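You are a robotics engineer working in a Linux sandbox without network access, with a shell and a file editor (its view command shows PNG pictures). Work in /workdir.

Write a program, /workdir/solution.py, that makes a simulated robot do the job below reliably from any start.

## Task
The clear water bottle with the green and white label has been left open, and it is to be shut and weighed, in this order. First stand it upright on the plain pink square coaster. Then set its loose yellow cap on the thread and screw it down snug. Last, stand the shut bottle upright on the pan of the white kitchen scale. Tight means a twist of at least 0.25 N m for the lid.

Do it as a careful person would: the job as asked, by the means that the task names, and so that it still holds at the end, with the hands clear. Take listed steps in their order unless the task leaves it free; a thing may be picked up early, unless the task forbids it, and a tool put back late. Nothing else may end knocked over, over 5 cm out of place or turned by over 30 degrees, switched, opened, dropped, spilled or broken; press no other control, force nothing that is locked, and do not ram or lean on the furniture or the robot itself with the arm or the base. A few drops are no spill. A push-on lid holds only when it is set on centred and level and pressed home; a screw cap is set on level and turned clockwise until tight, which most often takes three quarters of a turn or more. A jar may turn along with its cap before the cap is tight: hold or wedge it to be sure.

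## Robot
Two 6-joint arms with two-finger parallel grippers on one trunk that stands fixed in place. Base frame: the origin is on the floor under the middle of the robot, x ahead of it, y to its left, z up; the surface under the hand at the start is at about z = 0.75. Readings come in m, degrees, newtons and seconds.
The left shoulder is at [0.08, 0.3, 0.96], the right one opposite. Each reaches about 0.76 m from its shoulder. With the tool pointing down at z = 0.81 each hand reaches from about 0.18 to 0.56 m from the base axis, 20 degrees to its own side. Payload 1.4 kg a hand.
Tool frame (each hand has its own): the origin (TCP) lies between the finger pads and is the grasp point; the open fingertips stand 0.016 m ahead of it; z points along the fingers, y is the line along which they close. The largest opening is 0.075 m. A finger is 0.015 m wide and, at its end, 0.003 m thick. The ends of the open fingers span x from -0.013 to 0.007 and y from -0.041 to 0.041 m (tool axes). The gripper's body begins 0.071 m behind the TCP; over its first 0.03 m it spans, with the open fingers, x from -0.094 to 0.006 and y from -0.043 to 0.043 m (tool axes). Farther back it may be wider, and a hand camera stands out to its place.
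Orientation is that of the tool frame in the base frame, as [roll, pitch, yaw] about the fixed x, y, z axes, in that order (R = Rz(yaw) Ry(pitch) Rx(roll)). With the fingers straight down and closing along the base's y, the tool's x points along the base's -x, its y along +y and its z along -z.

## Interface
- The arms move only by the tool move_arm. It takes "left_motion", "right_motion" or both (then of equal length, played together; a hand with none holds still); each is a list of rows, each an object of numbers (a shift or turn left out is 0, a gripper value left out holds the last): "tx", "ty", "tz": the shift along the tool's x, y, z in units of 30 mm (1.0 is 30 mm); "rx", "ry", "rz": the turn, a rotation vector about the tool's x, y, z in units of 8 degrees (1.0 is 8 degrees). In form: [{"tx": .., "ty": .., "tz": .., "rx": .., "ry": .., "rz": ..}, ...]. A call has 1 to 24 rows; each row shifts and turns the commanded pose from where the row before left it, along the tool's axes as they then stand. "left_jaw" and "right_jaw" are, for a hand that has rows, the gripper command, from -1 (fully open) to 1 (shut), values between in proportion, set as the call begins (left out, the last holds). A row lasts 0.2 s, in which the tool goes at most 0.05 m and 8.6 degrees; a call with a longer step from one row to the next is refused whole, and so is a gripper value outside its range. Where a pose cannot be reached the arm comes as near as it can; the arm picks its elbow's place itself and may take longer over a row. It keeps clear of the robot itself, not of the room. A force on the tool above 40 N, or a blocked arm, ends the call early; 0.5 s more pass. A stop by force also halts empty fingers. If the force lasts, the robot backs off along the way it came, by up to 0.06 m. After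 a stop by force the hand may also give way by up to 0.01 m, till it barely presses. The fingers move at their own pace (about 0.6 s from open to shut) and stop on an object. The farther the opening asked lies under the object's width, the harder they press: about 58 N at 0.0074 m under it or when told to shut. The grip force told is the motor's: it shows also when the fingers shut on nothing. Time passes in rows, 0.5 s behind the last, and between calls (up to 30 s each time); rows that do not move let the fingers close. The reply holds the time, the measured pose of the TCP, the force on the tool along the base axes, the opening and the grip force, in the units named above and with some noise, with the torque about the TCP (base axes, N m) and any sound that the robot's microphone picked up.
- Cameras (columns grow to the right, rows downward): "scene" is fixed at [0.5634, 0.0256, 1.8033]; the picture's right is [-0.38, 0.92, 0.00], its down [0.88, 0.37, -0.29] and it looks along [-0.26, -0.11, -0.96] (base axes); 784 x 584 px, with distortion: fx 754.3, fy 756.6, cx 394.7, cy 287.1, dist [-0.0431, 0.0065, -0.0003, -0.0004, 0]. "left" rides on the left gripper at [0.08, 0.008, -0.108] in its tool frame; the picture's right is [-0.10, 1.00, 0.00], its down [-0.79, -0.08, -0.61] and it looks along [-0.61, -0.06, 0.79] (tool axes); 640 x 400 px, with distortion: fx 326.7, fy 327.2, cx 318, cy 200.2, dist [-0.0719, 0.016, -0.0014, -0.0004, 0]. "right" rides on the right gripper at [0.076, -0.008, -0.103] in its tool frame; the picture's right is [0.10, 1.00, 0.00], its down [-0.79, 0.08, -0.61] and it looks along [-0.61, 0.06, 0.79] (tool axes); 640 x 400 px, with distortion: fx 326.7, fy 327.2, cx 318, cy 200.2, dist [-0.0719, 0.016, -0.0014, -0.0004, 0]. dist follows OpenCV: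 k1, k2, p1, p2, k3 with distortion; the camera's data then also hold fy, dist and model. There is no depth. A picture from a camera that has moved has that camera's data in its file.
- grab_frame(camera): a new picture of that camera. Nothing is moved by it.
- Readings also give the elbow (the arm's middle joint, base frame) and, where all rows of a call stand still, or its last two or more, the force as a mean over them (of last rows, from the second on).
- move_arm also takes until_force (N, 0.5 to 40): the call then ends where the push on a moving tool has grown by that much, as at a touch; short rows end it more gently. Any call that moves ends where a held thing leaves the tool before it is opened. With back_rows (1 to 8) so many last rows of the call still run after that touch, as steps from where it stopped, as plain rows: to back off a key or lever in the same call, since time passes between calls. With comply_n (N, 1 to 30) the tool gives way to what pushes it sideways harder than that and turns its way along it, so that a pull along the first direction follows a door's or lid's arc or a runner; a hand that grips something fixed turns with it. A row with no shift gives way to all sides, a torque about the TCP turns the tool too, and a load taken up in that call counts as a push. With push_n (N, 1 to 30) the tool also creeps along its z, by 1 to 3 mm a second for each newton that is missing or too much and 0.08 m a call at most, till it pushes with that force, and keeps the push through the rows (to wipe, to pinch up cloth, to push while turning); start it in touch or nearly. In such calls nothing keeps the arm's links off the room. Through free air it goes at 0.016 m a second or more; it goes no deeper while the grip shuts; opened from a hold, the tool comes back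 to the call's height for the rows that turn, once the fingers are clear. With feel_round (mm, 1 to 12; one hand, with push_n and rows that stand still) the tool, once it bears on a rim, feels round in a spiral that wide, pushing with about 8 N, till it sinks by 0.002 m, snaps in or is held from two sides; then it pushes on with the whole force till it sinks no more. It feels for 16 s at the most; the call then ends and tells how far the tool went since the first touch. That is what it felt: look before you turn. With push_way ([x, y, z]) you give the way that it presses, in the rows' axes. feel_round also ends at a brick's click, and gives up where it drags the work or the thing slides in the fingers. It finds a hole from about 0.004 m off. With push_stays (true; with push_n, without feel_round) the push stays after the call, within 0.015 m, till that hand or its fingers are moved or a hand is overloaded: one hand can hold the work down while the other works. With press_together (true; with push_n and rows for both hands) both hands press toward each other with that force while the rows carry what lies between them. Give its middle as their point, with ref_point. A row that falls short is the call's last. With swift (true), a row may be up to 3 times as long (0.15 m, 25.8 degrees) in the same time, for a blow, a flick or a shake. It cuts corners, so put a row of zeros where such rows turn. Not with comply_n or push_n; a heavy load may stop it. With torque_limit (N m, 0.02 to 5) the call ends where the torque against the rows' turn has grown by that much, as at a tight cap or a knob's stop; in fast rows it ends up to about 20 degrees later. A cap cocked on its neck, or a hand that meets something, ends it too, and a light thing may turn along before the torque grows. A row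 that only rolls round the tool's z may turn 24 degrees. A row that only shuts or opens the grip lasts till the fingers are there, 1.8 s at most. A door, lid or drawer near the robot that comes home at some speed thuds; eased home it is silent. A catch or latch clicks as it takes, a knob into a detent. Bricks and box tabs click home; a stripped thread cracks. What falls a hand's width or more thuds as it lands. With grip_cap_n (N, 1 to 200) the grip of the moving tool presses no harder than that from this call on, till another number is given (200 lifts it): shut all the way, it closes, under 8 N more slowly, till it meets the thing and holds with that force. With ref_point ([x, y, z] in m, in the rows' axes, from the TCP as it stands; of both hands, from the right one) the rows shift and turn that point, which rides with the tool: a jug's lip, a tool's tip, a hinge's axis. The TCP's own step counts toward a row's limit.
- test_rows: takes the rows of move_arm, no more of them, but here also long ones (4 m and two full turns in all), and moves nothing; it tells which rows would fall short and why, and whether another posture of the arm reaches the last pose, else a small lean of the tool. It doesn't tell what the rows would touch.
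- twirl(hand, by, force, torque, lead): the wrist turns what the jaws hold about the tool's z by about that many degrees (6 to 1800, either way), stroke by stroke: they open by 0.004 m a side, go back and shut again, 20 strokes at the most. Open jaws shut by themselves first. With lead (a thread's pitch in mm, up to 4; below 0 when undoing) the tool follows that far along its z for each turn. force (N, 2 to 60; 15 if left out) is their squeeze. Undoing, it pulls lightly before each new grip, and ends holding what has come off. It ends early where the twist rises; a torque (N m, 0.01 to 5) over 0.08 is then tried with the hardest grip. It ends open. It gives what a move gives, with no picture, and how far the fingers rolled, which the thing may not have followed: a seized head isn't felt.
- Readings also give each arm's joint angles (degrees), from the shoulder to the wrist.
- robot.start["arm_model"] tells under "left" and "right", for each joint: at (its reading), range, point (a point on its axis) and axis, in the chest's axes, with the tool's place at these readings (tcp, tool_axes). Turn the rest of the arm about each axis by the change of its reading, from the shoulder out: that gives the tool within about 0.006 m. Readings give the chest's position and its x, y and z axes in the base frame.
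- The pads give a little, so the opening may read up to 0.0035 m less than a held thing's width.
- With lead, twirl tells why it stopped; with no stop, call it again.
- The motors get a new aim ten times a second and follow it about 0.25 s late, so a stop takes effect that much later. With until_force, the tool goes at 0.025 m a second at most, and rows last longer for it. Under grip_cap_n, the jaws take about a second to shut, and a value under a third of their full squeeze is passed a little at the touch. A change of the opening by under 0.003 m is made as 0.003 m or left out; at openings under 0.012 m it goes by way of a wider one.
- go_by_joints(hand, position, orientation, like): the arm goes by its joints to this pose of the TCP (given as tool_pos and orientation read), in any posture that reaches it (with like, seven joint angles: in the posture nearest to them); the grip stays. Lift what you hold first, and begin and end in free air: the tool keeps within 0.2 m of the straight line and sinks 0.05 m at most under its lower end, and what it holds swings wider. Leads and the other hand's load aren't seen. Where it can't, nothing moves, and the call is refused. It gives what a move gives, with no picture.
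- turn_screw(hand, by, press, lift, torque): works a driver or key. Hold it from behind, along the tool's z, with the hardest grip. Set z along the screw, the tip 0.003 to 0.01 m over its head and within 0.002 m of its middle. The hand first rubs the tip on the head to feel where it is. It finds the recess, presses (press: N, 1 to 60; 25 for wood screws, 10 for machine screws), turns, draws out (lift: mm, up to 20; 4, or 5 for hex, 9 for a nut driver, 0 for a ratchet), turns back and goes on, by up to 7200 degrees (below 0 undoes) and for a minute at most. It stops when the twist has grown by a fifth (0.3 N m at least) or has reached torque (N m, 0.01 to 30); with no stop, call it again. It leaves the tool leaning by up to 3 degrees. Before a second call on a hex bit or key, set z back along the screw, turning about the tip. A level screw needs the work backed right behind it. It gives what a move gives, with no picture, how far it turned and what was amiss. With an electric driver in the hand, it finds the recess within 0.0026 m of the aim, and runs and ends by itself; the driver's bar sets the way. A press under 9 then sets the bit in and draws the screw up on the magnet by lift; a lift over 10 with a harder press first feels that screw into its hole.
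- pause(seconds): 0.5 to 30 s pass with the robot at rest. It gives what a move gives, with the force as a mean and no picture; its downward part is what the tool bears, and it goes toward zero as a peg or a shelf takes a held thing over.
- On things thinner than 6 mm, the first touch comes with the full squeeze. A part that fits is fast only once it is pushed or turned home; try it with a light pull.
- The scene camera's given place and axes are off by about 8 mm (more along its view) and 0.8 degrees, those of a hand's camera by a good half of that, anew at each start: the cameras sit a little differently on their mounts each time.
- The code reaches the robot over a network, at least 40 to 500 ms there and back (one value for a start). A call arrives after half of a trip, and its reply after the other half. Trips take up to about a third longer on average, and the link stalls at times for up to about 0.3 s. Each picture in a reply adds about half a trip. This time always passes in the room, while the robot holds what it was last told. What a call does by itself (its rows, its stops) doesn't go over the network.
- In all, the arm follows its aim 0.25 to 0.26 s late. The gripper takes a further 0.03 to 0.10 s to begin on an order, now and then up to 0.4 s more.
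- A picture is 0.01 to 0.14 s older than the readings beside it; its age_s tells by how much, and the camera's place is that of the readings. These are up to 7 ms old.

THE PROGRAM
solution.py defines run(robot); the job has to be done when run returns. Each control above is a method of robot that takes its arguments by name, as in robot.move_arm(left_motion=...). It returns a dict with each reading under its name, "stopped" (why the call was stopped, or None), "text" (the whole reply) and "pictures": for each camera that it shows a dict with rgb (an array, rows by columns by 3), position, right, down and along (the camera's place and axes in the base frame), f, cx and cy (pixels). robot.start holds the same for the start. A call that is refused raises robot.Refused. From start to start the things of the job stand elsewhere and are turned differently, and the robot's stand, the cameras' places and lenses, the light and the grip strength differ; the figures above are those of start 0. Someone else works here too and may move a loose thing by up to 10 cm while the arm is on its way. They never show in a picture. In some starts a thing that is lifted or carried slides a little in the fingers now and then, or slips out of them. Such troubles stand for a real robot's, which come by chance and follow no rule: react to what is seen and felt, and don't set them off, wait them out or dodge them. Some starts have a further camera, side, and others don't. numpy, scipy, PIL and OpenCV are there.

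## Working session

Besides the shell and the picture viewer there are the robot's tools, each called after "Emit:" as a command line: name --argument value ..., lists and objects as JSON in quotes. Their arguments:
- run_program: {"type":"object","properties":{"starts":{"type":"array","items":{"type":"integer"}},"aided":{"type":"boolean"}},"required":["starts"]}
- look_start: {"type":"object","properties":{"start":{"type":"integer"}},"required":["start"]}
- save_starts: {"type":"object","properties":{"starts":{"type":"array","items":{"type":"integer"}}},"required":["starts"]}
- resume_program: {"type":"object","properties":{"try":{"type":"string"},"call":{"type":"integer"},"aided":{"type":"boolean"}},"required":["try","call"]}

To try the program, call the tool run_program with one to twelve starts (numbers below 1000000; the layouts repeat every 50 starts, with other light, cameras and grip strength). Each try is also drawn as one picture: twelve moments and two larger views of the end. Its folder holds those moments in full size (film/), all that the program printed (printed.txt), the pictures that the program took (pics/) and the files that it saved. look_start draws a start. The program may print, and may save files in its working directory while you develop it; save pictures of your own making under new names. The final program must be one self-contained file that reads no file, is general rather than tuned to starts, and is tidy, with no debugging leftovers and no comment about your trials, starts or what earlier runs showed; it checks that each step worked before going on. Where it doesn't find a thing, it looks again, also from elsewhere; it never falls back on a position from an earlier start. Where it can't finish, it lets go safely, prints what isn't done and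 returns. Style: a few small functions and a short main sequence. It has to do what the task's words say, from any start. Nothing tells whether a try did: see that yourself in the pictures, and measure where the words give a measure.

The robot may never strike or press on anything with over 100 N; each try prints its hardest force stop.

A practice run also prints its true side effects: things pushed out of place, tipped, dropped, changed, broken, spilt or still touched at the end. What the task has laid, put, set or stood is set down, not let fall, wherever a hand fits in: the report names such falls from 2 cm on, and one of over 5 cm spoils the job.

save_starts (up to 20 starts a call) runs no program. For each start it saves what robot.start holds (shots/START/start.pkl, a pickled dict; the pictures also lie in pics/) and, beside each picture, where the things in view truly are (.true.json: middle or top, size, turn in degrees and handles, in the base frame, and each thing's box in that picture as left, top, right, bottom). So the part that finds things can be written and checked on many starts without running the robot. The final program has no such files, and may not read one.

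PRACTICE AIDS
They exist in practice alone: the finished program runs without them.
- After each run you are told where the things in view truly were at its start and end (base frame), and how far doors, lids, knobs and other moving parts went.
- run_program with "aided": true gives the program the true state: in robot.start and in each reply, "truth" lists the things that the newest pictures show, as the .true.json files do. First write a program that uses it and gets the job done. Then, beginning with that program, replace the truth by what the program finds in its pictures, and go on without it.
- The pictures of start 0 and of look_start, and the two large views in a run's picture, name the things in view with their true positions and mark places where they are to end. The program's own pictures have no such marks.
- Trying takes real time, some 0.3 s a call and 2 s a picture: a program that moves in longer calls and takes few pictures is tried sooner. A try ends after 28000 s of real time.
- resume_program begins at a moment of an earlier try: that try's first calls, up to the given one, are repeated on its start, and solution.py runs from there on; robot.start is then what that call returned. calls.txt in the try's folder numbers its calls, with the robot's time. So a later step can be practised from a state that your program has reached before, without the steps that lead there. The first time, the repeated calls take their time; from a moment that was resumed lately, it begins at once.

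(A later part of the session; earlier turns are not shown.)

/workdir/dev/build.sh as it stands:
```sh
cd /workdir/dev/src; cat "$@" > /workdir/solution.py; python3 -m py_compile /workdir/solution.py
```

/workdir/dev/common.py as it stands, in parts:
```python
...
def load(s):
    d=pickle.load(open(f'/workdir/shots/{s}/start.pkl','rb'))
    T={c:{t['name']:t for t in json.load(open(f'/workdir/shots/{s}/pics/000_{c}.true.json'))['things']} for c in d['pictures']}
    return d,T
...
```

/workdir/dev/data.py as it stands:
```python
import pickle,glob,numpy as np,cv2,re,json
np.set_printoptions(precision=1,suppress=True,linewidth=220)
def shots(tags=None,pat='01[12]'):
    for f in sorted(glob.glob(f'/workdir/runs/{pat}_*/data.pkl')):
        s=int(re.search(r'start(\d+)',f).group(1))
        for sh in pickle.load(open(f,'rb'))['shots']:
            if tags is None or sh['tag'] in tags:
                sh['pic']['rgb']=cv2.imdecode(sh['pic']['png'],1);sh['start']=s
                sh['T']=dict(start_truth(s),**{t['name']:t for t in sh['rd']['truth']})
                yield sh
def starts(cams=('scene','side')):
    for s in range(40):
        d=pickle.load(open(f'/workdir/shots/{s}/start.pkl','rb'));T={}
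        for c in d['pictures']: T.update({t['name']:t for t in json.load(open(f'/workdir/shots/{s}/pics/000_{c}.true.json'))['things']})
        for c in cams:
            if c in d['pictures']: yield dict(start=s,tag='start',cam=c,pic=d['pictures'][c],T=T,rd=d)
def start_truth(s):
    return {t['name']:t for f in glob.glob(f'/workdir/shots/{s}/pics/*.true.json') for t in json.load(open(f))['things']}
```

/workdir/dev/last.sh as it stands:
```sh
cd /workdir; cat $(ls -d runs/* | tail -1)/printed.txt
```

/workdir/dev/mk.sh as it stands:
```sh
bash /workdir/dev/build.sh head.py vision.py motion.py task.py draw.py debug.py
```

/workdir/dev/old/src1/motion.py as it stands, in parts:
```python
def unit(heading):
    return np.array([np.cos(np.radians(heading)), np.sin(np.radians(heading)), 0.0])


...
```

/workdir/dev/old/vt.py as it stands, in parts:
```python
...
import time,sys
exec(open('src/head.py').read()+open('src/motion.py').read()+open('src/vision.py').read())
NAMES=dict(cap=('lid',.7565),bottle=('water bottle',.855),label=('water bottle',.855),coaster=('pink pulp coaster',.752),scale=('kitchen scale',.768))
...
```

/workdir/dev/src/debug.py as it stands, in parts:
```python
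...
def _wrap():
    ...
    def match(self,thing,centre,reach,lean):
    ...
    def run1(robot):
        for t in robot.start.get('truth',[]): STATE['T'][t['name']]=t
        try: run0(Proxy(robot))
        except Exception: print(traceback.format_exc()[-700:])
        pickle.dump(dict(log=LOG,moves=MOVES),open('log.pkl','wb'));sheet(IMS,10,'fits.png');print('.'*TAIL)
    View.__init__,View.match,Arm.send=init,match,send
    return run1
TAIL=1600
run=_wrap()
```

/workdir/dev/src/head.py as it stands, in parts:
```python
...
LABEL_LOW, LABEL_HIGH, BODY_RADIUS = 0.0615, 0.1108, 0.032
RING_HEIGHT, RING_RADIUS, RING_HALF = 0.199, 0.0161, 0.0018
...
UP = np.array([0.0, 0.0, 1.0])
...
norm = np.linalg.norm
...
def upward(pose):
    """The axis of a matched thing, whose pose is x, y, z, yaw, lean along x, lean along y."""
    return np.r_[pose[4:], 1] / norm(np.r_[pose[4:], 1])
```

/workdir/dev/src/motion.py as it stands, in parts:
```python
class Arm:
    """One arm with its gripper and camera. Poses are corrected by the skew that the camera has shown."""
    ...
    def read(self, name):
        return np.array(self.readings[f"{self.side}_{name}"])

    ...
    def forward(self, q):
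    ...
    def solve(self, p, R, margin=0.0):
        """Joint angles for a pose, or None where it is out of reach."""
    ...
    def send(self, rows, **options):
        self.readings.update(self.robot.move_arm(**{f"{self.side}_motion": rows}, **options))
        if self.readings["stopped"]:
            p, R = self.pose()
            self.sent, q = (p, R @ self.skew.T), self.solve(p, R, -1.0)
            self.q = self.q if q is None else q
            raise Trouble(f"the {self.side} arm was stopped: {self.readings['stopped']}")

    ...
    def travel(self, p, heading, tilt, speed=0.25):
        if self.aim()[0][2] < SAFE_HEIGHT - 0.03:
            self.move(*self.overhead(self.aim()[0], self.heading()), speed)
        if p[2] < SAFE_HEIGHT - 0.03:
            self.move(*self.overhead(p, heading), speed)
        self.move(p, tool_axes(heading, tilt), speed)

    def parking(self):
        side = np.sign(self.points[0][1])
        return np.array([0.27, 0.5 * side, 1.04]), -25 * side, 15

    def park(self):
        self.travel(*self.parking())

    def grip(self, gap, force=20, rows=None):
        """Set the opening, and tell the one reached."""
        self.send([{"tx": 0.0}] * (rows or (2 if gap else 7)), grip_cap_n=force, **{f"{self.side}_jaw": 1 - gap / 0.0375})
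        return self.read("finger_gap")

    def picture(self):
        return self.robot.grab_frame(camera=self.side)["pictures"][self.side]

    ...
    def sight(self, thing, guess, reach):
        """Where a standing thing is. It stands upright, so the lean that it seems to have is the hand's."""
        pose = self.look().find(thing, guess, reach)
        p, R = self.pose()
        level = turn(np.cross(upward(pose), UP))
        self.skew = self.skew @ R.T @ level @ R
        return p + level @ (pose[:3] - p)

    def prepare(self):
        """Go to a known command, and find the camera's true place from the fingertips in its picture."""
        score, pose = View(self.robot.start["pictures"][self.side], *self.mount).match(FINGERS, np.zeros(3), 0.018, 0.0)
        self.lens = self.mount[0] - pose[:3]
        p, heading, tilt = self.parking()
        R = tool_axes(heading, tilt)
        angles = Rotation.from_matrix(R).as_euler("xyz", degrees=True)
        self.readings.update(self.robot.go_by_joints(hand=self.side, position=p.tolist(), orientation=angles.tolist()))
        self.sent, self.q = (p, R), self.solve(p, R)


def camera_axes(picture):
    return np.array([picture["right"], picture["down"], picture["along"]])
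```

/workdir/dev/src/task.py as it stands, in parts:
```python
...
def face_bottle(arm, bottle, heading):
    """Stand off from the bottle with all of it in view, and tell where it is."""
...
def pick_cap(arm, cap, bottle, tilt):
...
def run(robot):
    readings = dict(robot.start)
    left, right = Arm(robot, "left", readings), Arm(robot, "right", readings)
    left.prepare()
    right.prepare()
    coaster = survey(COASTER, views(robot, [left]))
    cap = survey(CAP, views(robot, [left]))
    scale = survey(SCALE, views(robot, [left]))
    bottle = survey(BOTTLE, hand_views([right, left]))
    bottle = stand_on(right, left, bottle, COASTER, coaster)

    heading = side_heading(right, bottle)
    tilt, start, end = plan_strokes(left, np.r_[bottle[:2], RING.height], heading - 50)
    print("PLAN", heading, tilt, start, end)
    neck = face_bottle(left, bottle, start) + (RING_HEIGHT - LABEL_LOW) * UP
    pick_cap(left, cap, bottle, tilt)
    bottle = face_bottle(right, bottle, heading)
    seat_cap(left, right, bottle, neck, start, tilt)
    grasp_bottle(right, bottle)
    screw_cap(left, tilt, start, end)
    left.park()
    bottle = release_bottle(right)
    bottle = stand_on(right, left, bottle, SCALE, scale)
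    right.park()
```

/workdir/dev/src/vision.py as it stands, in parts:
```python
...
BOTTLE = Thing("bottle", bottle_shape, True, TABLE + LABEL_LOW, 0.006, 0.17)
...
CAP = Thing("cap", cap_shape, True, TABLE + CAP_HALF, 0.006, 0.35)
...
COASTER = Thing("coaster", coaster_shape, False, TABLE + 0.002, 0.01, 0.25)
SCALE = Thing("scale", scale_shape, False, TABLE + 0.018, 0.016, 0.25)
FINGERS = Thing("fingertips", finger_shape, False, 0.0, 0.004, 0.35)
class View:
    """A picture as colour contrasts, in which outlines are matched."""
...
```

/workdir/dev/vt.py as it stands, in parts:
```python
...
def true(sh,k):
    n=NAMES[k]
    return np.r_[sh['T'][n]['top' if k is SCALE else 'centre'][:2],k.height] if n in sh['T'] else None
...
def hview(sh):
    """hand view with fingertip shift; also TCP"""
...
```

```bash
cd /workdir; bash dev/last.sh | grep -v '^\.\.\.' | cut -c1-170 | sed 's/  */ /g'
```

```text
 0 prepare fingertips 0.63 d[ 1.9 1.2 -6.6] lean[0. 0.] 
 1 prepare fingertips 0.50 d[-10.2 -0.3 12. ] lean[0. 0.] 
 2 sc survey coaster 0.70 d[-60.6 78. 0. ] lean[0. 0.] err[11.4 -6. 1. ] tilt 0
 3 sc survey cap 0.68 d[-16.8 225.8 -0. ] lean[0. 0.] err[13.2 -5.2 0.4] tilt 0
 4 sc survey scale 0.74 d[ -4.6 -248.6 0. ] lean[0. 0.] err[ 7.4 -9.6 0. ] tilt None
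 5 ri survey bottle 0.40 d[-42.6 -25.5 13.2] lean[0.8 2. ] err[ 5.4 21.5 13.7] tilt 0
 6 ri inspect coaster 0.72 d[-17.2 32.2 10.8] lean[-1.6 -3.3] err[-5.8 26.2 11.8] tilt 0
 7 ri face_bottle bottle 0.54 d[ -0.6 -12.2 14.2] lean[-4.4 -0.5] err[ 4.8 9.3 14.7] tilt 0
 8 ri grasp_bottle bottle 0.45 d[-0.4 -4.5 4.5] lean[0.9 1.7] err[-3.4 4. 12.8] tilt 0
 9 ri grasp_bottle label 0.67 d[2.1 0.2 0.9] lean[-1.1 -1. ] err[-0.7 5.2 15.3] tilt 0
 10 ri grasp_bottle label 0.66 d[-1.1 -2. 0.1] lean[-1. -0.5] err[-1.9 3.2 15.3] tilt 0
 r t22 lag [ 1.8 -1.5 -1.4] [ 0. -0.1 0.2] gap 61.2 tz -0.05 [('wat', 0.857, 0, -176.0), ('lid', 0.756, 0, -90.0)]
 r t24 lag [ 2.6 -1.7 1.4] [-0.2 -0.3 -0.2] gap 61.2 tz 0.0 [('wat', 0.896, 0, -176.0), ('lid', 0.756, 0, -90.0)]
 11 ri label_in_hand label 0.68 d[-0.2 1.3 2.6] lean[-2.2 -0.8] err[ 0.6 5.8 19.3] tilt 0
 r t28 lag [2.3 0.5 1.8] [ 0.3 -0.2 -0.4] gap 61.2 tz 0.0 [('wat', 0.896, 0, -154.0), ('lid', 0.756, 0, -90.0)]
 12 le inspect coaster 0.55 d[ 8.1 -35.8 2.8] lean[-5.3 5. ] err[ 2.3 -9.6 3.8] tilt 0
 13 ri label_in_hand label 0.67 d[-0.9 1.4 2.7] lean[-1.6 -2.3] err[-2.8 11.8 19.9] tilt 0
 r t37 lag [1.5 1.7 9.6] [ 1.3 -0.9 -0.5] gap 61.0 tz 0.02 [('wat', 0.859, 1, -154.0), ('lid', 0.756, 0, -90.0)]
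 r t40 lag [ 1.2 1.6 -0.9] [ 0.4 -0. -0.3] gap 75.0 tz 0.02 [('wat', 0.858, 0, -154.0), ('lid', 0.756, 0, -90.0)]
 14 ri label_in_hand label 0.61 d[-2.2 -0.5 1.8] lean[-1.4 -1.7] err[-4.3 10. 18.2] tilt 0
 15 ri stand_on bottle 0.36 d[ -5.3 11.8 -26.1] lean[5.5 3.5] err[-9.5 21.9 -7.9] tilt 0
 16 ri stand_on coaster 0.38 d[ 1.4 -12.1 3. ] lean[0. 0.] err[11.2 41.6 16.1] tilt 0
MISS [ 1.4 -12.1 0. ]
 17 ri face_bottle bottle 0.45 d[8.1 7.6 4.8] lean[-5.2 -5.6] err[ 3.8 17.6 23. ] tilt 0
 18 ri grasp_bottle bottle 0.38 d[-1.8 -0.9 5.8] lean[0.5 0.9] err[-6. 8.1 14.8] tilt 0
 19 ri grasp_bottle label 0.65 d[0.6 2.7 1.2] lean[-1.1 -1.1] err[-5.1 11.4 17.2] tilt 0
 20 ri grasp_bottle label 0.62 d[-0.5 -1.3 0. ] lean[-1. -1.1] err[-5.6 10. 17.2] tilt 0
 r t60 lag [ 1.2 -0.1 0.2] [-0.1 -0.4 -0.3] gap 61.2 tz 0.02 [('wat', 0.858, 0, -154.0), ('lid', 0.756, 0, -90.0)]
 r t62 lag [ 1.5 -0.8 0.9] [-0.3 -0.4 -0.5] gap 61.2 tz -0.02 [('wat', 0.896, 0, -154.0), ('lid', 0.756, 0, -90.0)]
 21 ri label_in_hand label 0.67 d[-1.9 0.4 0.2] lean[-1.1 -1.1] err[-2.5 10. 20.3] tilt 0
 r t63 lag [ 1.2 0. -1.2] [-0.3 -0.2 0.2] gap 61.2 tz -0.03 [('wat', 0.894, 1, -154.0), ('lid', 0.756, 0, -90.0)]
 22 le inspect coaster 0.40 d[-20.7 -7.7 -39.6] lean[ 5.5 -1.4] err[-24.6 9.2 40.6] tilt 0
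 23 ri label_in_hand label 0.67 d[-1.8 0.4 0.6] lean[-0.7 -1.1] err[-1.4 9. 20.5] tilt 1
 r t72 lag [ 2.3 -0.3 4.2] [ 0.1 -0.5 0.1] gap 61.2 tz -0.02 [('wat', 0.858, 0, -154.0), ('lid', 0.756, 0, -90.0)]
 r t74 lag [ 1. -0.4 -0.3] [-0.4 0. 0.5] gap 75.0 tz -0.04 [('wat', 0.858, 0, -154.0), ('lid', 0.756, 0, -90.0)]
 24 ri label_in_hand label 0.63 d[-4.6 -0.1 -0.9] lean[-1.3 -1.6] err[-3.2 8.1 17.9] tilt 0
 25 ri stand_on bottle 0.37 d[ -1.1 7.9 -26.8] lean[4.4 4.7] err[-4.2 16. -8.9] tilt 0
 26 ri stand_on coaster 0.38 d[ 1.5 -2.1 2.5] lean[0. 0.] err[11.7 39.4 16.3] tilt 0
MISS [ 1.5 -2.1 0. ]
PLAN 51.09947694841196 30 -1.766289975706453 -76.76628997570646
TEXT ['left hand out of reach, approached as far as the arm can: row 4 (row 4: the arm would meet the other arm; short by 0.015 m and 1.0 degrees)']
 27 le face_bottle bottle 0.39 d[ 0.2 -20.1 -16. ] lean[-0.2 3.8] err[ -3. -12. 1.9] tilt 0
 28 le pick_cap cap 0.65 d[-14.8 7.1 5.9] lean[1.8 1.1] err[-1.6 2. 6.3] tilt 0
 l t95 lag [-2.8 -0.2 23. ] [ 0.1 3.1 -0. ] gap 60.0 tz -0.01 [('wat', 0.858, 0, -154.0), ('lid', 0.756, 0, -90.0)]
 29 le pick_cap cap 0.68 d[-0. 0.2 -3.1] lean[ 4.1 -1.7] err[-1.6 2.2 3.2] tilt 0
 30 le pick_cap cap 0.68 d[ 0.2 -0.7 -0.9] lean[ 3. -0.9] err[-1.4 1.5 2.3] tilt 0
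 l t104 lag [-11.4 -3.9 24.1] [-0.7 3.1 -0. ] gap 0.0 tz 0.01 [('wat', 0.858, 0, -154.0), ('lid', 0.756, 0, -90.0)]
Traceback (most recent call last):
 File "solution.py", line 712, in run1
 try: run0(Proxy(robot))
 ~~~~^^^^^^^^^^^^^^
 File "solution.py", line 641, in run
 pick_cap(left, cap, bottle, tilt)
 ~~~~~~~~^^^^^^^^^^^^^^^^^^^^^^^^^
 File "solution.py", line 551, in pick_cap
 raise Trouble("the fingers missed the cap")
<run_path>.Trouble: the fingers missed the cap
```

```bash
cd /workdir/dev
python3 - <<'EOF'
s=open('src/motion.py').read()
s=s.replace('''        if self.readings["stopped"]:
            p, R''','''        if self.readings["stopped"] or "short by" in self.readings["text"]:
            p, R''').replace('''was stopped: {self.readings['stopped']}")''','''was stopped: {self.readings['stopped'] or 'it fell short'}")''')
a=s.index('    def parking');b=s.index('    def grip')
s=s[:a]+'''    def park(self):
        """Go out of the way, and give the pose anew so that the robot's command is the one kept here."""
        side = np.sign(self.points[0][1])
        self.travel(np.array([0.27, 0.5 * side, 1.04]), -25 * side, 15)
        self.sent = p, R = self.forward(self.q)[:2]
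        angles = Rotation.from_matrix(R).as_euler("xyz", degrees=True)
        self.readings.update(self.robot.go_by_joints(hand=self.side, position=p.tolist(), orientation=angles.tolist()))

'''+s[b:]
a=s.index('    def prepare');b=s.index('def camera_axes')
s=s[:a]+'''    def prepare(self):
        """Find the camera's true place from the fingertips in its picture."""
        score, pose = View(self.robot.start["pictures"][self.side], *self.mount).match(FINGERS, np.zeros(3), 0.018, 0.0)
        self.lens = self.mount[0] - pose[:3]
        self.park()


'''+s[b:]
open('src/motion.py','w').write(s)
s=open('src/task.py').read()
s=s.replace('''    neck = face_bottle(left, bottle, start) + (RING_HEIGHT - LABEL_LOW) * UP
    pick_cap(left, cap, bottle, tilt)
    bottle = face_bottle(right, bottle, heading)
''','''    right.park()
    left.travel(np.r_[bottle[:2], 1.06 - 0.003 * tilt] - 0.1 * unit(start), start, tilt)
    neck = left.sight(BOTTLE, bottle, 0.05) + (RING_HEIGHT - LABEL_LOW) * UP
    left.park()
    bottle = face_bottle(right, bottle, heading)
    pick_cap(left, cap, bottle, tilt)
''')
open('src/task.py','w').write(s)
s=open('src/debug.py').read()
s=s.replace("print('.'*TAIL)","print(' '*TAIL+'.')")
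open('src/debug.py','w').write(s)
EOF
cat > last.sh <<'EOF'
cd /workdir; d=$(ls -d runs/$1* | tail -1); sed 's/  */ /g; s/\[ /[/g; s/ \]/]/g; s/np.float64//g' $d/printed.txt | cut -c1-${2:-190}
EOF
bash mk.sh
```

```text
(no output)
```

Emit:
run_program --starts '[0]' --aided true

```text
start 0: the program ran to its end; ended at 103 s after 75 calls; force stops 0; side effects: none; picture: runs/017_start0/film.png
truly, at the start (base frame, m): water bottle middle [0.532, -0.047, 0.856], turned -176.0 degrees; pink pulp coaster middle [0.388, 0.084, 0.751], turned -73.0 degrees; kitchen scale pan top [0.448, -0.239, 0.768], turned -90.0 degrees; kitchen scale tare button middle [0.344, -0.294, 0.769], slid to -0.0 (shut 0.0, open 0.002); kitchen scale middle [0.43, -0.239, 0.759], turned -90.0 degrees; lid middle [0.43, 0.231, 0.756], turned -90.0 degrees; pink cards in an open sleeve middle [0.37, -0.45, 0.751], turned -90.0 degrees; sponge middle [0.6, 0.215, 0.766]; rough cream art board middle [0.605, 0.36, 0.751], turned -88.0 degrees; blue wave gift box lid middle [0.59, -0.49, 0.779], turned -88.0 degrees; blue wave gift box middle [0.59, -0.49, 0.77], turned -88.0 degrees; blank art board middle [0.61, 0.51, 0.751], turned -92.0 degrees; rinsing bowl middle [0.78, 0.23, 0.784], turned -90.0 degrees; dish of rice paste middle [0.78, 0.39, 0.761], turned -90.0 degrees; blank art board middle [0.61, 0.66, 0.751], turned -87.0 degrees
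truly, at the end (base frame, m): water bottle middle [0.39, 0.092, 0.858], turned -154.0 degrees; pink pulp coaster middle [0.388, 0.084, 0.751], turned -73.0 degrees; kitchen scale pan top [0.448, -0.239, 0.768], turned -90.0 degrees; pink cards in an open sleeve middle [0.37, -0.45, 0.751], turned -90.0 degrees; kitchen scale tare button middle [0.344, -0.294, 0.769], slid to -0.0 (shut 0.0, open 0.002); lid middle [0.43, 0.231, 0.756], turned -90.0 degrees; blue wave gift box lid middle [0.59, -0.49, 0.779], turned -88.0 degrees; kitchen scale middle [0.43, -0.239, 0.759], turned -90.0 degrees; blue wave gift box middle [0.59, -0.49, 0.77], turned -88.0 degrees; sponge middle [0.6, 0.215, 0.766]
truly, parts that move: kitchen scale tare button slides from 0 (shut) to 2 (open) mm: -0 at the start, -0 to -0 on the way, -0 at the end; right bench drawer slides from 0 (shut) to 360 (open) mm: 0 at the start, 0 to 0 on the way, 0 at the end; middle bench drawer slides from 0 (shut) to 360 (open) mm: 0 at the start, 0 to 0 on the way, 0 at the end
[11.8 35.6 15.7] tilt 0
MISS [-0.7 -2.7  0. ]
PLAN 50.768106513240426 30 -1.4448737132507468 -76.44487371325074
 27 le run bottle 0.43 d[  0.5 -16.7 -17.1] lean[1.1 2.9] err[-2.8 -8.5  1.1] tilt 0
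)
    ~~~~~~~~~^^
  File "solution.py", line 345, in park
    self.travel(np.array([0.27, 0.5 * side, 1.04]), -25 * side, 15)
    ~~~~~~~~~~~^^^^^^^^^^^^^^^^^^^^^^^^^^^^^^^^^^^^^^^^^^^^^^^^^^^^
  File "solution.py", line 340, in travel
    self.move(p, tool_axes(heading, tilt), speed)
    ~~~~~~~~~^^^^^^^^^^^^^^^^^^^^^^^^^^^^^^^^^^^^
  File "solution.py", line 325, in move
    self.play(self.line(p, self.aim()[1] if R is None else R, speed), **options)
              ~~~~~~~~~^^^^^^^^^^^^^^^^^^^^^^^^^^^^^^^^^^^^^^^^^^^^^
  File "solution.py", line 295, in line
    raise Trouble(f"the {self.side} hand does not reach {p.round(2)}")
<run_path>.Trouble: the left hand does not reach [0.3 0.5 1. ]

                                                                                                                                                                                                                                                                                                                                                                                                                                                                                                                                                                                                                                                                                                                                                                                                                                                                                                                                                                                                                                                                                                                                                                                                                                                                                                                                                                                                                                                                                                                                                                                                                                                                .
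```

```bash
cd /workdir; bash dev/last.sh | sed -n '/PLAN/,$p'
```

```text
PLAN 50.768106513240426 30 -1.4448737132507468 -76.44487371325074
 27 le run bottle 0.43 d[0.5 -16.7 -17.1] lean[1.1 2.9] err[-2.8 -8.5 1.1] tilt 0
)
 ~~~~~~~~~^^
 File "solution.py", line 345, in park
 self.travel(np.array([0.27, 0.5 * side, 1.04]), -25 * side, 15)
 ~~~~~~~~~~~^^^^^^^^^^^^^^^^^^^^^^^^^^^^^^^^^^^^^^^^^^^^^^^^^^^^
 File "solution.py", line 340, in travel
 self.move(p, tool_axes(heading, tilt), speed)
 ~~~~~~~~~^^^^^^^^^^^^^^^^^^^^^^^^^^^^^^^^^^^^
 File "solution.py", line 325, in move
 self.play(self.line(p, self.aim()[1] if R is None else R, speed), **options)
 ~~~~~~~~~^^^^^^^^^^^^^^^^^^^^^^^^^^^^^^^^^^^^^^^^^^^^^
 File "solution.py", line 295, in line
 raise Trouble(f"the {self.side} hand does not reach {p.round(2)}")
<run_path>.Trouble: the left hand does not reach [0.3 0.5 1.]

 .
```

```bash
cd /workdir/dev
sed -i 's/np.array(\[0.27, 0.5 \* side, 1.04\]), -25 \* side, 15)/np.array([0.26, 0.5 * side, 1.04]), 10 * side, 27)/' src/motion.py; sed -i 's/TAIL=1600/TAIL=2100/' src/debug.py; bash mk.sh
```

```text
(no output)
```

Emit:
run_program --starts '[0]' --aided true

```text
start 0: the program ran to its end; ended at 355 s after 273 calls; force stops 0; side effects: none; picture: runs/018_start0/film.png
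truly, at the start (base frame, m): water bottle middle [0.532, -0.047, 0.856], turned -176.0 degrees; pink pulp coaster middle [0.388, 0.084, 0.751], turned -73.0 degrees; kitchen scale pan top [0.448, -0.239, 0.768], turned -90.0 degrees; kitchen scale tare button middle [0.344, -0.294, 0.769], slid to -0.0 (shut 0.0, open 0.002); kitchen scale middle [0.43, -0.239, 0.759], turned -90.0 degrees; lid middle [0.43, 0.231, 0.756], turned -90.0 degrees; pink cards in an open sleeve middle [0.37, -0.45, 0.751], turned -90.0 degrees; sponge middle [0.6, 0.215, 0.766]; rough cream art board middle [0.605, 0.36, 0.751], turned -88.0 degrees; blue wave gift box lid middle [0.59, -0.49, 0.779], turned -88.0 degrees; blue wave gift box middle [0.59, -0.49, 0.77], turned -88.0 degrees; blank art board middle [0.61, 0.51, 0.751], turned -92.0 degrees; rinsing bowl middle [0.78, 0.23, 0.784], turned -90.0 degrees; dish of rice paste middle [0.78, 0.39, 0.761], turned -90.0 degrees; blank art board middle [0.61, 0.66, 0.751], turned -87.0 degrees
truly, at the end (base frame, m): water bottle middle [0.403, -0.241, 0.874], turned -138.0 degrees; pink pulp coaster middle [0.388, 0.084, 0.751], turned -73.0 degrees; kitchen scale pan top [0.448, -0.239, 0.768], turned -90.0 degrees; lid middle [0.403, -0.241, 0.978], turned 24.0 degrees; pink cards in an open sleeve middle [0.37, -0.45, 0.751], turned -90.0 degrees; kitchen scale tare button middle [0.344, -0.294, 0.769], slid to -0.0 (shut 0.0, open 0.002); kitchen scale middle [0.43, -0.239, 0.759], turned -90.0 degrees; blue wave gift box lid middle [0.59, -0.49, 0.779], turned -88.0 degrees; blue wave gift box middle [0.59, -0.49, 0.77], turned -88.0 degrees
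truly, parts that move: kitchen scale tare button slides from 0 (shut) to 2 (open) mm: -0 at the start, -0 to -0 on the way, -0 at the end; right bench drawer slides from 0 (shut) to 360 (open) mm: 0 at the start, 0 to 0 on the way, 0 at the end; middle bench drawer slides from 0 (shut) to 360 (open) mm: 0 at the start, 0 to 0 on the way, 0 at the end; sealer arm turns from -28 (shut) to 0 (open) degrees: -28 at the start, -28 to -28 on the way, -28 at the end
-3.3  0.9 -1.2] [0.1 0.  0.7] gap 75.0 tz -0.07 [('wat', 0.875, 2, -154.0), ('lid', 0.979, 2, 8.0)]
 91 ri label_in_hand label 0.43 d[-6.5 -0.   0.3] lean[2.1 4.6] err[-5.7 -3.6  9.7] tilt 2
 92 ri stand_on bottle 0.19 d[ 32.4  11.2 -21.7] lean[-5.8  0.7] err[ 33.7   9.6 -11. ] tilt 0
 93 ri stand_on scale 0.38 d[-6.6 -9.1 -2.9] lean[0. 0.] err[-40.2   1.1 -34.2] tilt None
MISS [-6.6 -9.1 -0. ]
                                                                                                                                                                                                                                                                                                                                                                                                                                                                                                                                                                                                                                                                                                                                                                                                                                                                                                                                                                                                                                                                                                                                                                                                                                                                                                                                                                                                                                                                                                                                                                                                 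                                                                                                                                                                                                                                                                                                                                                                                                                                                                                                                                                                                   .
```

```bash
cd /workdir; bash dev/last.sh | sed -n '/PLAN/,$p'
```

```text
PLAN 51.11224075818771 30 -1.701832341568938 -76.70183234156895
 27 le run bottle 0.43 d[0.8 -16.5 -17.] lean[1. 2.8] err[-2.2 -8. 1.1] tilt 0
 28 ri face_bottle bottle 0.44 d[7.7 9.8 5.9] lean[-5.2 -5.9] err[4.7 18.3 24.] tilt 0
 29 le pick_cap cap 0.67 d[-14.6 7.8 6.7] lean[2.7 -2.7] err[-1. 2.2 7.1] tilt 0
 l t119 lag [-2.8 -0.2 -5.] [0.3 0.3 0.1] gap 60.0 tz 0.01 [('wat', 0.858, 0, -154.0), ('lid', 0.756, 0, -90.0)]
 30 le pick_cap cap 0.67 d[1.1 -1.5 -5.8] lean[1.6 -0.4] err[0.1 0.7 1.3] tilt 0
 31 le pick_cap cap 0.62 d[-0.7 -1.9 -0.6] lean[-0.7 -2.7] err[-0.6 -1.2 0.8] tilt 0
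 l t127 lag [-0.6 1.1 -1.2] [0.5 -0.2 0.4] gap 30.6 tz 0.0 [('wat', 0.858, 0, -154.0), ('lid', 0.757, 0, -90.0)]
 32 le cap_in_hand cap 0.48 d[3.3 0.2 -1.6] lean[-1.3 0.9] err[1.8 -2.2 -1.] tilt 1
 33 le cap_to_neck neck 0.61 d[0.7 -1.3 0.5] lean[0.3 0.6] err[1.2 -1.8 2.7] tilt 0
 34 ri cap_to_neck bottle 0.44 d[-0.6 -0.4 -0.5] lean[0.7 0.3] err[-4.1 8.7 8.6] tilt 0
 35 ri cap_to_neck held cap 0.26 d[3. 10. 5.6] lean[0. 0.] err[1.9 19.1 10.5] tilt 1
OFFSET left [-3.6 -2.7 -43.8] both [0.7 -2.9] true (array([-2.9, -3.1, -47.5]), 1, 0)
 36 le cap_in_hand cap 0.48 d[2.6 0. -1.2] lean[-1.9 -1.2] err[-0.3 -3.5 -1.] tilt 1
 37 le cap_to_neck neck 0.55 d[-2.5 -1.5 0.] lean[2. 0.2] err[-1.3 -3.3 2.8] tilt 0
 38 ri cap_to_neck bottle 0.44 d[-0.7 -0.5 -0.6] lean[0.8 0.3] err[-4.2 8.6 8.5] tilt 0
 39 ri cap_to_neck held cap 0.44 d[-8.1 -7.6 0.9] lean[0. 0.] err[-8. 1.7 5.6] tilt 1
OFFSET left [-5. -2. -22.7] both [-3. -2.] true (array([-2.9, -2.1, -26.5]), 1, 0)
 40 le cap_in_hand cap 0.48 d[3. 0.1 -1.7] lean[-0.8 0.5] err[0.4 -3.6 -1.5] tilt 1
 41 le cap_to_neck neck 0.52 d[-0. -0. -0.7] lean[4.7 -1.4] err[-1.4 -3.3 2.1] tilt 0
 42 ri cap_to_neck bottle 0.44 d[-0.4 -0.3 -0.5] lean[0.7 0.3] err[-3.9 8.8 8.6] tilt 0
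 43 ri cap_to_neck held cap 0.41 d[-6.8 -4.9 0.3] lean[0. 0.] err[-6.9 4.3 5.3] tilt 1
OFFSET left [-2.8 2.3 -24.9] both [-0. 2.1] true (array([-1.1, 2. , -28.5]), 1, 0)
 44 le cap_in_hand cap 0.49 d[2.7 0.1 -1.3] lean[-1.3 1.] err[0.3 -3.3 -1.2] tilt 1
 45 le cap_to_neck neck 0.52 d[0.1 -0.2 0.4] lean[2.1 -0.6] err[-1.2 -3.5 2.5] tilt 0
 46 ri cap_to_neck bottle 0.44 d[-0.7 -0.4 -0.7] lean[0.9 0.3] err[-4.2 8.7 8.5] tilt 0
 47 ri cap_to_neck held cap 0.42 d[-9.5 -8.8 0.6] lean[0. 0.] err[-9.6 1.1 5.3] tilt 1
OFFSET left [-3.5 -1.3 -22.8] both [-0.8 -1.4] true (array([-2. , -1.1, -26.5]), 1, 0)
 48 le cap_in_hand cap 0.49 d[2.4 0. -1.4] lean[-1.3 -0.8] err[0.1 -4.1 -1.] tilt 0
 49 le cap_to_neck neck 0.48 d[0.3 0.4 -0.5] lean[3.7 -1.2] err[-0.9 -3.1 2.] tilt 0
 50 ri cap_to_neck bottle 0.44 d[-0.7 -0.6 -0.6] lean[0.9 0.4] err[-4.2 8.5 8.5] tilt 0
 51 ri cap_to_neck held cap 0.47 d[-7.8 -7.5 -0.8] lean[0. 0.] err[-8.4 1.2 4.6] tilt 0
OFFSET left [-1.1 1. -25.4] both [0.8 0.9] true (array([0. , 0. , -28.5]), 0, 0)
 52 le cap_in_hand cap 0.49 d[2.5 -0. -1.4] lean[-1.4 -1.4] err[0.6 -3.4 -0.5] tilt 1
 53 le cap_to_neck neck 0.54 d[-0.7 -0.3 0.7] lean[3.3 -0.] err[-1.7 -3.4 2.8] tilt 0
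 54 ri cap_to_neck bottle 0.44 d[-0.9 -0.8 -0.6] lean[1. 0.7] err[-4.3 8.3 8.5] tilt 0
 55 ri cap_to_neck held cap 0.40 d[-5.8 -3.5 2.] lean[0. 0.] err[-4.9 6.8 7.2] tilt 1
OFFSET left [-3.4 0.9 -25.2] both [-0.5 0.7] true (array([-1. , 1. , -28.5]), 1, 0)
 56 le cap_in_hand cap 0.48 d[3.7 -0. -1.6] lean[-1.2 0.7] err[0.8 -4.1 -1.4] tilt 1
 57 le cap_to_neck neck 0.50 d[3.8 -0.8 -2.5] lean[0.2 -0.3] err[1.1 -5.3 -0.7] tilt 1
 58 ri cap_to_neck bottle 0.45 d[-0.3 -0. -0.5] lean[1. 0.] err[-4.8 9.1 7.6] tilt 1
 59 ri cap_to_neck held cap 0.44 d[-1.6 -2.6 -0.4] lean[0. 0.] err[-4.1 7.6 6.5] tilt 1
OFFSET left [0.3 -0.1 -12.8] both [-0.1 -0.1] true (array([-0. , 1. , -13.5]), 1, 1)
 60 ri face_bottle bottle 0.35 d[0.3 0.3 2.2] lean[0.1 -0.7] err[-4.1 9.5 10.4] tilt 1
 61 ri grasp_bottle bottle 0.37 d[2. 1.3 6.2] lean[-2.1 -3.6] err[-3. 9.5 15.7] tilt 1
 62 ri grasp_bottle label 0.57 d[0.8 1.9 5.] lean[-0.3 0.9] err[-3.5 9.1 16.1] tilt 1
 63 ri grasp_bottle label 0.41 d[-3. 0.9 4.4] lean[-0.4 0.3] err[-6.5 11. 20.5] tilt 1
 r t167 lag [0.7 0.6 -1.4] [-0.1 0.3 -0.2] gap 61.2 tz -0.04 [('wat', 0.859, 1, -156.0), ('lid', 0.965, 1, -84.0)]
 64 le cap_in_hand cap 0.48 d[3.1 0.2 -1.] lean[-0.1 -0.] err[0. -3.3 -0.6] tilt 1
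 l t170 lag [1.7 -1.7 -0.6] [-0.8 -0.2 0.4] gap 30.8 tz 0.07 [('wat', 0.859, 1, -156.0), ('lid', 0.965, 1, -103.0)]
 l t172 lag [1.4 -1.7 -0.7] [-0.3 0.1 0.4] gap 30.8 tz 0.04 [('wat', 0.859, 1, -156.0), ('lid', 0.965, 1, -121.0)]
 l t175 lag [1. -1.2 -1.1] [-0.4 0.2 0.] gap 30.8 tz 0.04 [('wat', 0.859, 1, -156.0), ('lid', 0.965, 1, -140.0)]
 l t177 lag [1.1 -0.6 -1.6] [-0.3 0.5 0.1] gap 30.8 tz 0.03 [('wat', 0.859, 1, -156.0), ('lid', 0.964, 1, -159.0)]
 l t178 lag [1.1 -0.7 -1.6] [-0.3 0.5 0.1] gap 54.7 tz 0.0 [('wat', 0.859, 1, -156.0), ('lid', 0.964, 1, -159.0)]
 65 le cap_in_hand cap 0.49 d[4.9 -2.3 -2.6] lean[-1.3 -4.1] err[2.1 -4.6 -1.1] tilt 1
REGRIP [5.7 -2.3 -1.1]
 66 le cap_in_hand cap 0.56 d[-3.6 1.1 -0.] lean[0.1 -2.5] err[-0.3 -4.6 -0.9] tilt 1
REGRIP [-2.8 1.1 1.6]
 67 le cap_in_hand cap 0.50 d[-1.2 1. 0.3] lean[-1.2 -4.8] err[0.4 -3.9 -1.] tilt 1
REGRIP [-0.4 1. 1.9]
 l t192 lag [-0.2 0.3 -2.6] [0.4 0. 0.2] gap 30.6 tz 0.01 [('wat', 0.859, 1, -156.0), ('lid', 0.964, 1, -159.0)]
 68 le cap_in_hand cap 0.50 d[-2. -0.4 1.7] lean[0.3 -2.1] err[-0.9 -3.9 -0.4] tilt 1
 l t195 lag [1. 1. -1.5] [0.1 0.3 0.3] gap 30.6 tz 0.03 [('wat', 0.859, 1, -156.0), ('lid', 0.964, 1, -177.0)]
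 l t197 lag [0.7 1.3 -2.] [0. 0.3 0.4] gap 30.6 tz 0.07 [('wat', 0.859, 1, -156.0), ('lid', 0.964, 1, 164.0)]
 l t199 lag [0.7 1.2 -2.5] [0.3 0.2 0.6] gap 30.6 tz 0.08 [('wat', 0.859, 1, -156.0), ('lid', 0.964, 1, 146.0)]
 l t202 lag [0.8 1.4 -2.7] [0.4 0.1 0.3] gap 30.6 tz 0.01 [('wat', 0.859, 1, -156.0), ('lid', 0.964, 1, 127.0)]
 l t203 lag [0.9 0.9 -2.6] [0.2 0. 0.1] gap 54.5 tz 0.05 [('wat', 0.859, 1, -156.0), ('lid', 0.964, 1, 127.0)]
 69 le cap_in_hand cap 0.53 d[-2. -0.3 -3.2] lean[-0.1 -0.8] err[0.7 -4.1 -2.2] tilt 1
REGRIP [-1.2 -0.3 -1.6]
 l t209 lag [1.7 -0.2 -0.4] [0.3 -0.1 0.2] gap 30.6 tz -0.05 [('wat', 0.859, 1, -156.0), ('lid', 0.964, 1, 127.0)]
 70 le cap_in_hand cap 0.49 d[-9.7 0.3 -0.5] lean[-11.4 2.8] err[-7.7 -2.7 -0.3] tilt 1
 l t212 lag [2.2 2.2 -0.] [0.2 -0.2 0.7] gap 30.6 tz 0.09 [('wat', 0.859, 1, -156.0), ('lid', 0.963, 1, 109.0)]
 l t214 lag [2.9 2.5 -0.2] [0.3 -0.2 1.] gap 30.6 tz 0.05 [('wat', 0.859, 1, -156.0), ('lid', 0.963, 1, 91.0)]
 l t217 lag [3.9 3.4 -0.3] [0.7 -0.3 0.9] gap 30.6 tz 0.04 [('wat', 0.859, 2, -156.0), ('lid', 0.963, 2, 73.0)]
 l t219 lag [4.9 4.4 -0.7] [0.8 -0.6 0.8] gap 30.6 tz 0.04 [('wat', 0.859, 2, -156.0), ('lid', 0.963, 2, 54.0)]
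 l t220 lag [3.5 2.2 -0.1] [0.1 -0.3 0.5] gap 54.5 tz 0.06 [('wat', 0.859, 2, -156.0), ('lid', 0.963, 2, 54.0)]
 71 le cap_in_hand cap 0.48 d[-5.6 -1.2 -2.6] lean[-11.5 -0.2] err[-3. -4.2 -2.1] tilt 2
REGRIP [-4.8 -1.2 -1.]
 72 le cap_in_hand cap 0.44 d[-2.2 0.8 0.6] lean[-11.5 -5.8] err[-3.8 -4. -1.6] tilt 2
REGRIP [-1.3 0.8 2.2]
 73 le cap_in_hand cap 0.40 d[0.7 0.4 0.2] lean[-11.4 -5.3] err[-3.1 -3.8 -2.1] tilt 2
REGRIP [1.5 0.3 1.8]
 l t234 lag [0.6 -0.1 -4.6] [0.6 0.1 0.2] gap 30.8 tz -0.03 [('wat', 0.859, 2, -156.0), ('lid', 0.963, 2, 54.0)]
 74 le cap_in_hand cap 0.46 d[-5.6 0.5 5.2] lean[-11.5 -0.3] err[-7.2 -3.3 0.] tilt 2
 l t236 lag [1.6 2.3 -4.2] [0.6 0.4 0.8] gap 30.8 tz 0.02 [('wat', 0.859, 2, -156.0), ('lid', 0.963, 2, 36.0)]
 l t239 lag [2.6 3.6 -4.2] [1. 0.3 2.2] gap 30.8 tz 0.28 [('wat', 0.859, 2, -156.0), ('lid', 0.963, 2, 19.0)]
 l t241 lag [5.8 3.6 -4.5] [1. 0.4 4.1] gap 30.8 tz 0.62 [('wat', 0.859, 1, -158.0), ('lid', 0.962, 1, 4.0)]
 l t244 lag [7.9 4.6 -4.7] [1.2 -0.3 3.5] gap 30.6 tz 0.53 [('wat', 0.859, 1, -158.0), ('lid', 0.962, 1, 4.0)]
 l t245 lag [3.9 1.3 -4.2] [0.3 0. 0.9] gap 54.7 tz 0.1 [('wat', 0.858, 0, -157.0), ('lid', 0.962, 0, 5.0)]
 75 le cap_in_hand cap 0.42 d[0.2 1. -1.3] lean[-11.4 -6.3] err[-3. -4. -1.6] tilt 0
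REGRIP [0.9 1. 0.3]
 l t251 lag [1. 0.4 -0.7] [0.7 0.2 0.3] gap 30.8 tz -0.01 [('wat', 0.858, 0, -157.0), ('lid', 0.962, 0, 5.0)]
 76 le cap_in_hand cap 0.46 d[-2.5 0.5 -0.] lean[-11.4 1.6] err[-5.7 -3.8 -0.3] tilt 0
 l t254 lag [5.6 1.1 -0.3] [-0.5 -0.8 3.] gap 30.6 tz 0.58 [('wat', 0.858, 0, -158.0), ('lid', 0.962, 0, 4.0)]
 l t256 lag [4.1 -2. -0.] [-0.9 0.2 2.7] gap 30.6 tz 0.42 [('wat', 0.859, 1, -171.0), ('lid', 0.962, 1, -9.0)]
 l t259 lag [3. -3.7 0.1] [-0.9 1. 3.5] gap 30.8 tz 0.73 [('wat', 0.859, 1, -179.0), ('lid', 0.962, 1, -18.0)]
 l t261 lag [2.8 -2.7 -0.] [-0.3 1.2 3.5] gap 30.6 tz 0.71 [('wat', 0.859, 1, -180.0), ('lid', 0.962, 2, -18.0)]
 l t262 lag [3.8 -0.6 -0.6] [0. 0.1 0.5] gap 54.7 tz 0.09 [('wat', 0.859, 1, -179.0), ('lid', 0.962, 1, -16.0)]
 77 le cap_in_hand cap 0.48 d[-5.3 -4.9 -1.] lean[-11.3 -4.4] err[-3.8 -4.7 -1.1] tilt 1
REGRIP [-4.5 -4.9 0.5]
 78 le cap_in_hand cap 0.44 d[-1.9 2.7 0.7] lean[-11.4 -4.2] err[-3. -4.5 -1.8] tilt 1
REGRIP [-1.1 2.8 2.3]
 79 le cap_in_hand cap 0.42 d[0.1 0. 0.9] lean[-11.4 -4.] err[-2.4 -4.9 -2.1] tilt 1
REGRIP [0.9 0. 2.5]
 l t276 lag [0.3 -1.4 -2.9] [0.7 0.1 0.6] gap 30.8 tz -0.07 [('wat', 0.859, 1, -179.0), ('lid', 0.962, 1, -16.0)]
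 80 le cap_in_hand cap 0.45 d[-5.8 0.6 3.4] lean[-9.2 3.6] err[-7.1 -3.5 0.1] tilt 1
 l t279 lag [4.1 -0.4 -2.3] [-0.5 0.3 3.5] gap 30.6 tz 0.62 [('wat', 0.859, 1, -179.0), ('lid', 0.962, 1, -17.0)]
 l t281 lag [4.1 1. -2.2] [0. 0.5 3.8] gap 30.6 tz 0.6 [('wat', 0.859, 1, -179.0), ('lid', 0.962, 1, -18.0)]
 l t283 lag [4.4 2. -2.2] [0.6 0.6 4.4] gap 30.8 tz 0.71 [('wat', 0.859, 1, -180.0), ('lid', 0.962, 1, -18.0)]
 l t286 lag [6.1 2.5 -2.1] [1. 0.5 4.1] gap 30.6 tz 0.66 [('wat', 0.859, 1, -180.0), ('lid', 0.962, 1, -18.0)]
 l t287 lag [3.8 0.9 -1.9] [0.4 0.2 0.8] gap 54.7 tz 0.09 [('wat', 0.859, 1, -179.0), ('lid', 0.962, 1, -17.0)]
 81 le cap_in_hand cap 0.44 d[-2. 0.2 -0.] lean[-11.4 -2.9] err[-2.4 -3.8 -1.9] tilt 1
REGRIP [-1.2 0.2 1.5]
 r t297 lag [1.7 0.8 -1.9] [-0.4 0.2 -0.4] gap 74.5 tz -0.04 [('wat', 0.858, 0, -179.0), ('lid', 0.962, 0, -16.0)]
 82 ri label_in_hand label 0.47 d[-3.5 -5.1 13.1] lean[-4.2 -4.1] err[-1.3 15.8 28.3] tilt 0
 83 ri inspect scale 0.51 d[-36.2 5.3 -16.8] lean[5.7 1.] err[-28.8 -4.2 -16.8] tilt None
 84 ri face_bottle bottle 0.46 d[-14.9 -7.4 -28.8] lean[5.7 1.4] err[-16.2 8.4 -0.5] tilt 0
 85 ri grasp_bottle bottle 0.38 d[4.6 -2.2 6.6] lean[-3.5 -2.] err[-1.7 8.5 15.2] tilt 0
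 86 ri grasp_bottle label 0.61 d[-0. -0.4 3.9] lean[1.1 1.] err[-4. 6.7 14.7] tilt 0
 87 ri grasp_bottle label 0.40 d[3.7 1.8 5.8] lean[-1.1 -0.7] err[-0.3 8.5 20.5] tilt 0
 r t319 lag [0.8 0.2 0.3] [0.1 -0.3 0.] gap 61.4 tz 0.0 [('wat', 0.858, 0, -178.0), ('lid', 0.962, 0, -16.0)]
 r t321 lag [1.6 -0.1 0.1] [-0.4 -0.1 0.3] gap 61.4 tz 0.0 [('wat', 0.895, 1, -178.0), ('lid', 0.999, 1, -16.0)]
 88 ri label_in_hand label 0.52 d[-3. -0.8 2.4] lean[3.7 2.6] err[-4.4 4.8 20.2] tilt 1
 r t327 lag [0.7 -0.5 -1.] [-0.2 0.1 -0.4] gap 61.4 tz -0.03 [('wat', 0.902, 5, -156.0), ('lid', 1.005, 5, 6.0)]
 r t328 lag [1.1 -0.7 -0.6] [-0.2 0.1 -0.5] gap 61.4 tz -0.06 [('wat', 0.902, 5, -156.0), ('lid', 1.005, 5, 6.0)]
 89 le inspect scale 0.56 d[31.3 4.2 17.9] lean[1.1 -1.2] err[2.5 -0. 17.9] tilt None
 90 ri label_in_hand label 0.56 d[-2.4 -1.6 2.5] lean[2.5 3.4] err[-4.9 -1.6 12.3] tilt 5
 r t340 lag [-1.5 0.1 0.5] [-0.1 -0.4 0.1] gap 61.4 tz 0.01 [('wat', 0.882, 5, -156.0), ('lid', 0.985, 5, 7.0)]
 r t343 lag [-3.3 0.9 -1.2] [0.1 0. 0.7] gap 75.0 tz -0.07 [('wat', 0.875, 2, -154.0), ('lid', 0.979, 2, 8.0)]
 91 ri label_in_hand label 0.43 d[-6.5 -0. 0.3] lean[2.1 4.6] err[-5.7 -3.6 9.7] tilt 2
 92 ri stand_on bottle 0.19 d[32.4 11.2 -21.7] lean[-5.8 0.7] err[33.7 9.6 -11.] tilt 0
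 93 ri stand_on scale 0.38 d[-6.6 -9.1 -2.9] lean[0. 0.] err[-40.2 1.1 -34.2] tilt None
MISS [-6.6 -9.1 -0.]
 .
```

```bash
cd /workdir/dev
cat >> vt.py <<'EOF'
exec(open('/workdir/dev/src/motion.py').read())
class Fake:
    def __init__(s,n): s.start=pickle.load(open(f'/workdir/shots/{n}/start.pkl','rb'))
def arm_of(n,side):
    r=Fake(n);return Arm(r,side,dict(r.start))
EOF
cat > e19.py <<'EOF'
from vt import *
OBS=[]
K={'scale':SCALE,'coaster':COASTER,'bottle_near':BOTTLE,'bottle_far':BOTTLE,'bottle_high':BOTTLE,'cap_near':CAP,'cap_far':CAP,'neck':BOTTLE}
for sh in shots(list(K)):
    k=K[sh['tag']];v=hview(sh);t=np.r_[sh['T']['water bottle']['centre'][:2],k.height] if k is BOTTLE else true(sh,k)
    s,pose=v.match(k,t,[.05,.05,.04],.15)
    a=arm_of(sh['start'],sh['cam']);R=camera_axes(sh['pic']).T@a.mount[1];q=a.solve(v.tcp,R,-1)
    if q is not None: OBS.append(dict(start=sh['start'],cam=sh['cam'],tag=sh['tag'],s=s,pose=pose,t=t,q=q,fk=a.forward(q),eye=v.position))
pickle.dump(OBS,open('obs.pkl','wb'))
EOF
python3 e19.py
cat > e20.py <<'EOF'
from vt import *
import collections
OBS=[o for o in pickle.load(open('obs.pkl','rb')) if o['s']>.27 and not(o['tag']=='coaster' and o['s']<.5)]
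print(collections.Counter(o['tag'] for o in OBS))
def rows(o):
    p,R,J=o['fk'];x=o['pose'][:3];ray=x-o['eye'];d=norm(ray);ray/=d;side=np.cross(UP,ray);side/=norm(side);nrm=np.cross(ray,side);fw=np.cross(side,UP)
    Jw=np.c_[J[3:],R];Jv=np.c_[J[:3],np.zeros((3,3))]+np.cross(Jw.T,x-p).T
    e=o['t']-x;r=np.cross(upward(o['pose']),UP)
    H=np.array([ray@Jv,side@Jv,nrm@Jv,fw@Jw,side@Jw]);y=np.array([ray@e,side@e,nrm@e,fw@r,side@r])
    b=o['tag'][:3] in('bot','nec');cap=o['tag'][:3]=='cap'
    sg=np.array([.02*d,.0012,.0012,np.radians(.4 if b else 3 if cap else 1),np.radians(3 if b or cap else 1)])
    return H,y,sg
PR=np.radians([.5,.5,.5,2,2,2,.5,.5,.5])
for cam in('right','left'):
    res=collections.defaultdict(list);X=[]
    for st in sorted({o['start'] for o in OBS}):
        O=[o for o in OBS if o['start']==st and o['cam']==cam];Q=[rows(o) for o in O]
        H=np.vstack([h/s[:,None] for h,y,s in Q]+[np.diag(1/PR)]);y=np.concatenate([y/s for h,y,s in Q]+[np.zeros(9)])
        x=np.linalg.lstsq(H,y,rcond=None)[0];X.append(np.degrees(x))
        for o,(h,y,s) in zip(O,Q): res[o['tag']].append((y-h@x)*[1e3,1e3,1e3,57.3,57.3])
    np.set_printoptions(precision=2);print(cam,'mean',np.mean(X,0),'sd',np.std(X,0));np.set_printoptions(precision=1)
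    if cam=='right': print(np.array(X))
    for k,r in res.items(): print('  ',k,np.mean(r,0),np.std(r,0))
EOF
python3 e20.py
```

```text
Counter({'bottle_far': 14, 'bottle_near': 14, 'cap_far': 14, 'cap_near': 14, 'scale': 13, 'coaster': 12})
right mean [-0.73  1.22 -0.68  1.23 -0.66 -1.1  -0.19 -0.27 -0.02] sd [0.6  0.7  0.6  1.22 1.16 2.63 0.22 0.25 0.16]
[[-0.7  1.5 -0.8  1.6  0.2  2.5 -0.2 -0.4  0.2]
 [-0.6  2.2 -1.1  1.7 -0.1 -2.7 -0.   0.2 -0.2]
 [-0.2  0.3  0.  -0.6  0.   2.7 -0.  -0.2  0.2]
 [ 0.2  0.2  0.1  0.4  1.4 -1.5  0.1 -0.  -0.1]
 [-0.9  1.3 -0.3  0.6 -1.6  1.4 -0.4 -0.1  0.2]
 [-1.7  1.9 -0.9  2.  -2.1 -1.7 -0.5 -0.6  0. ]
 [-1.2  1.4 -1.1  2.3 -1.  -1.9 -0.3 -0.2 -0.1]
 [-0.2  0.2 -0.8  0.6 -1.3 -3.7  0.1  0.1 -0.3]
 [-1.6  2.2 -2.   3.7 -1.1 -5.2 -0.5 -0.7 -0.2]
 [-1.2  1.6 -0.6  1.  -1.7 -5.5 -0.3 -0.3 -0.3]
 [-0.8  1.1 -0.8  1.4 -1.4 -2.  -0.3 -0.4 -0.1]
 [ 0.3  0.2  0.4 -1.2  0.9 -1.   0.  -0.5 -0.1]
 [-1.3  1.4 -1.2  2.6 -2.5  2.  -0.4 -0.2  0.2]
 [-0.2  1.5 -0.5  1.   1.   1.3 -0.  -0.5  0.1]]
   bottle_far [-7.9 -0.8 -2.4  0.   2.8] [10.8  0.8  1.5  0.2  1.8]
   bottle_near [-0.  -0.3  0.1  0.   0.7] [3.7 0.8 1.1 0.2 0.7]
   scale [-0.9  0.8  2.3  0.6 -0.6] [2.6 1.  1.  1.  1. ]
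left mean [-0.22 -0.03  0.03 -0.07 -0.29 -0.14  0.02 -0.06 -0.02] sd [0.36 0.22 0.13 0.77 0.96 1.27 0.23 0.29 0.09]
   cap_far [-1.6  0.1 -0.4 -0.5 -1. ] [3.4 0.5 0.3 1.2 1.7]
   cap_near [ 0.1  0.2  0.2 -2.4 -1.8] [2.9 0.6 0.3 1.9 1.2]
   coaster [ 0.3 -0.   0.3  0.2  0.5] [3.5 0.2 0.4 0.8 0.5]
```

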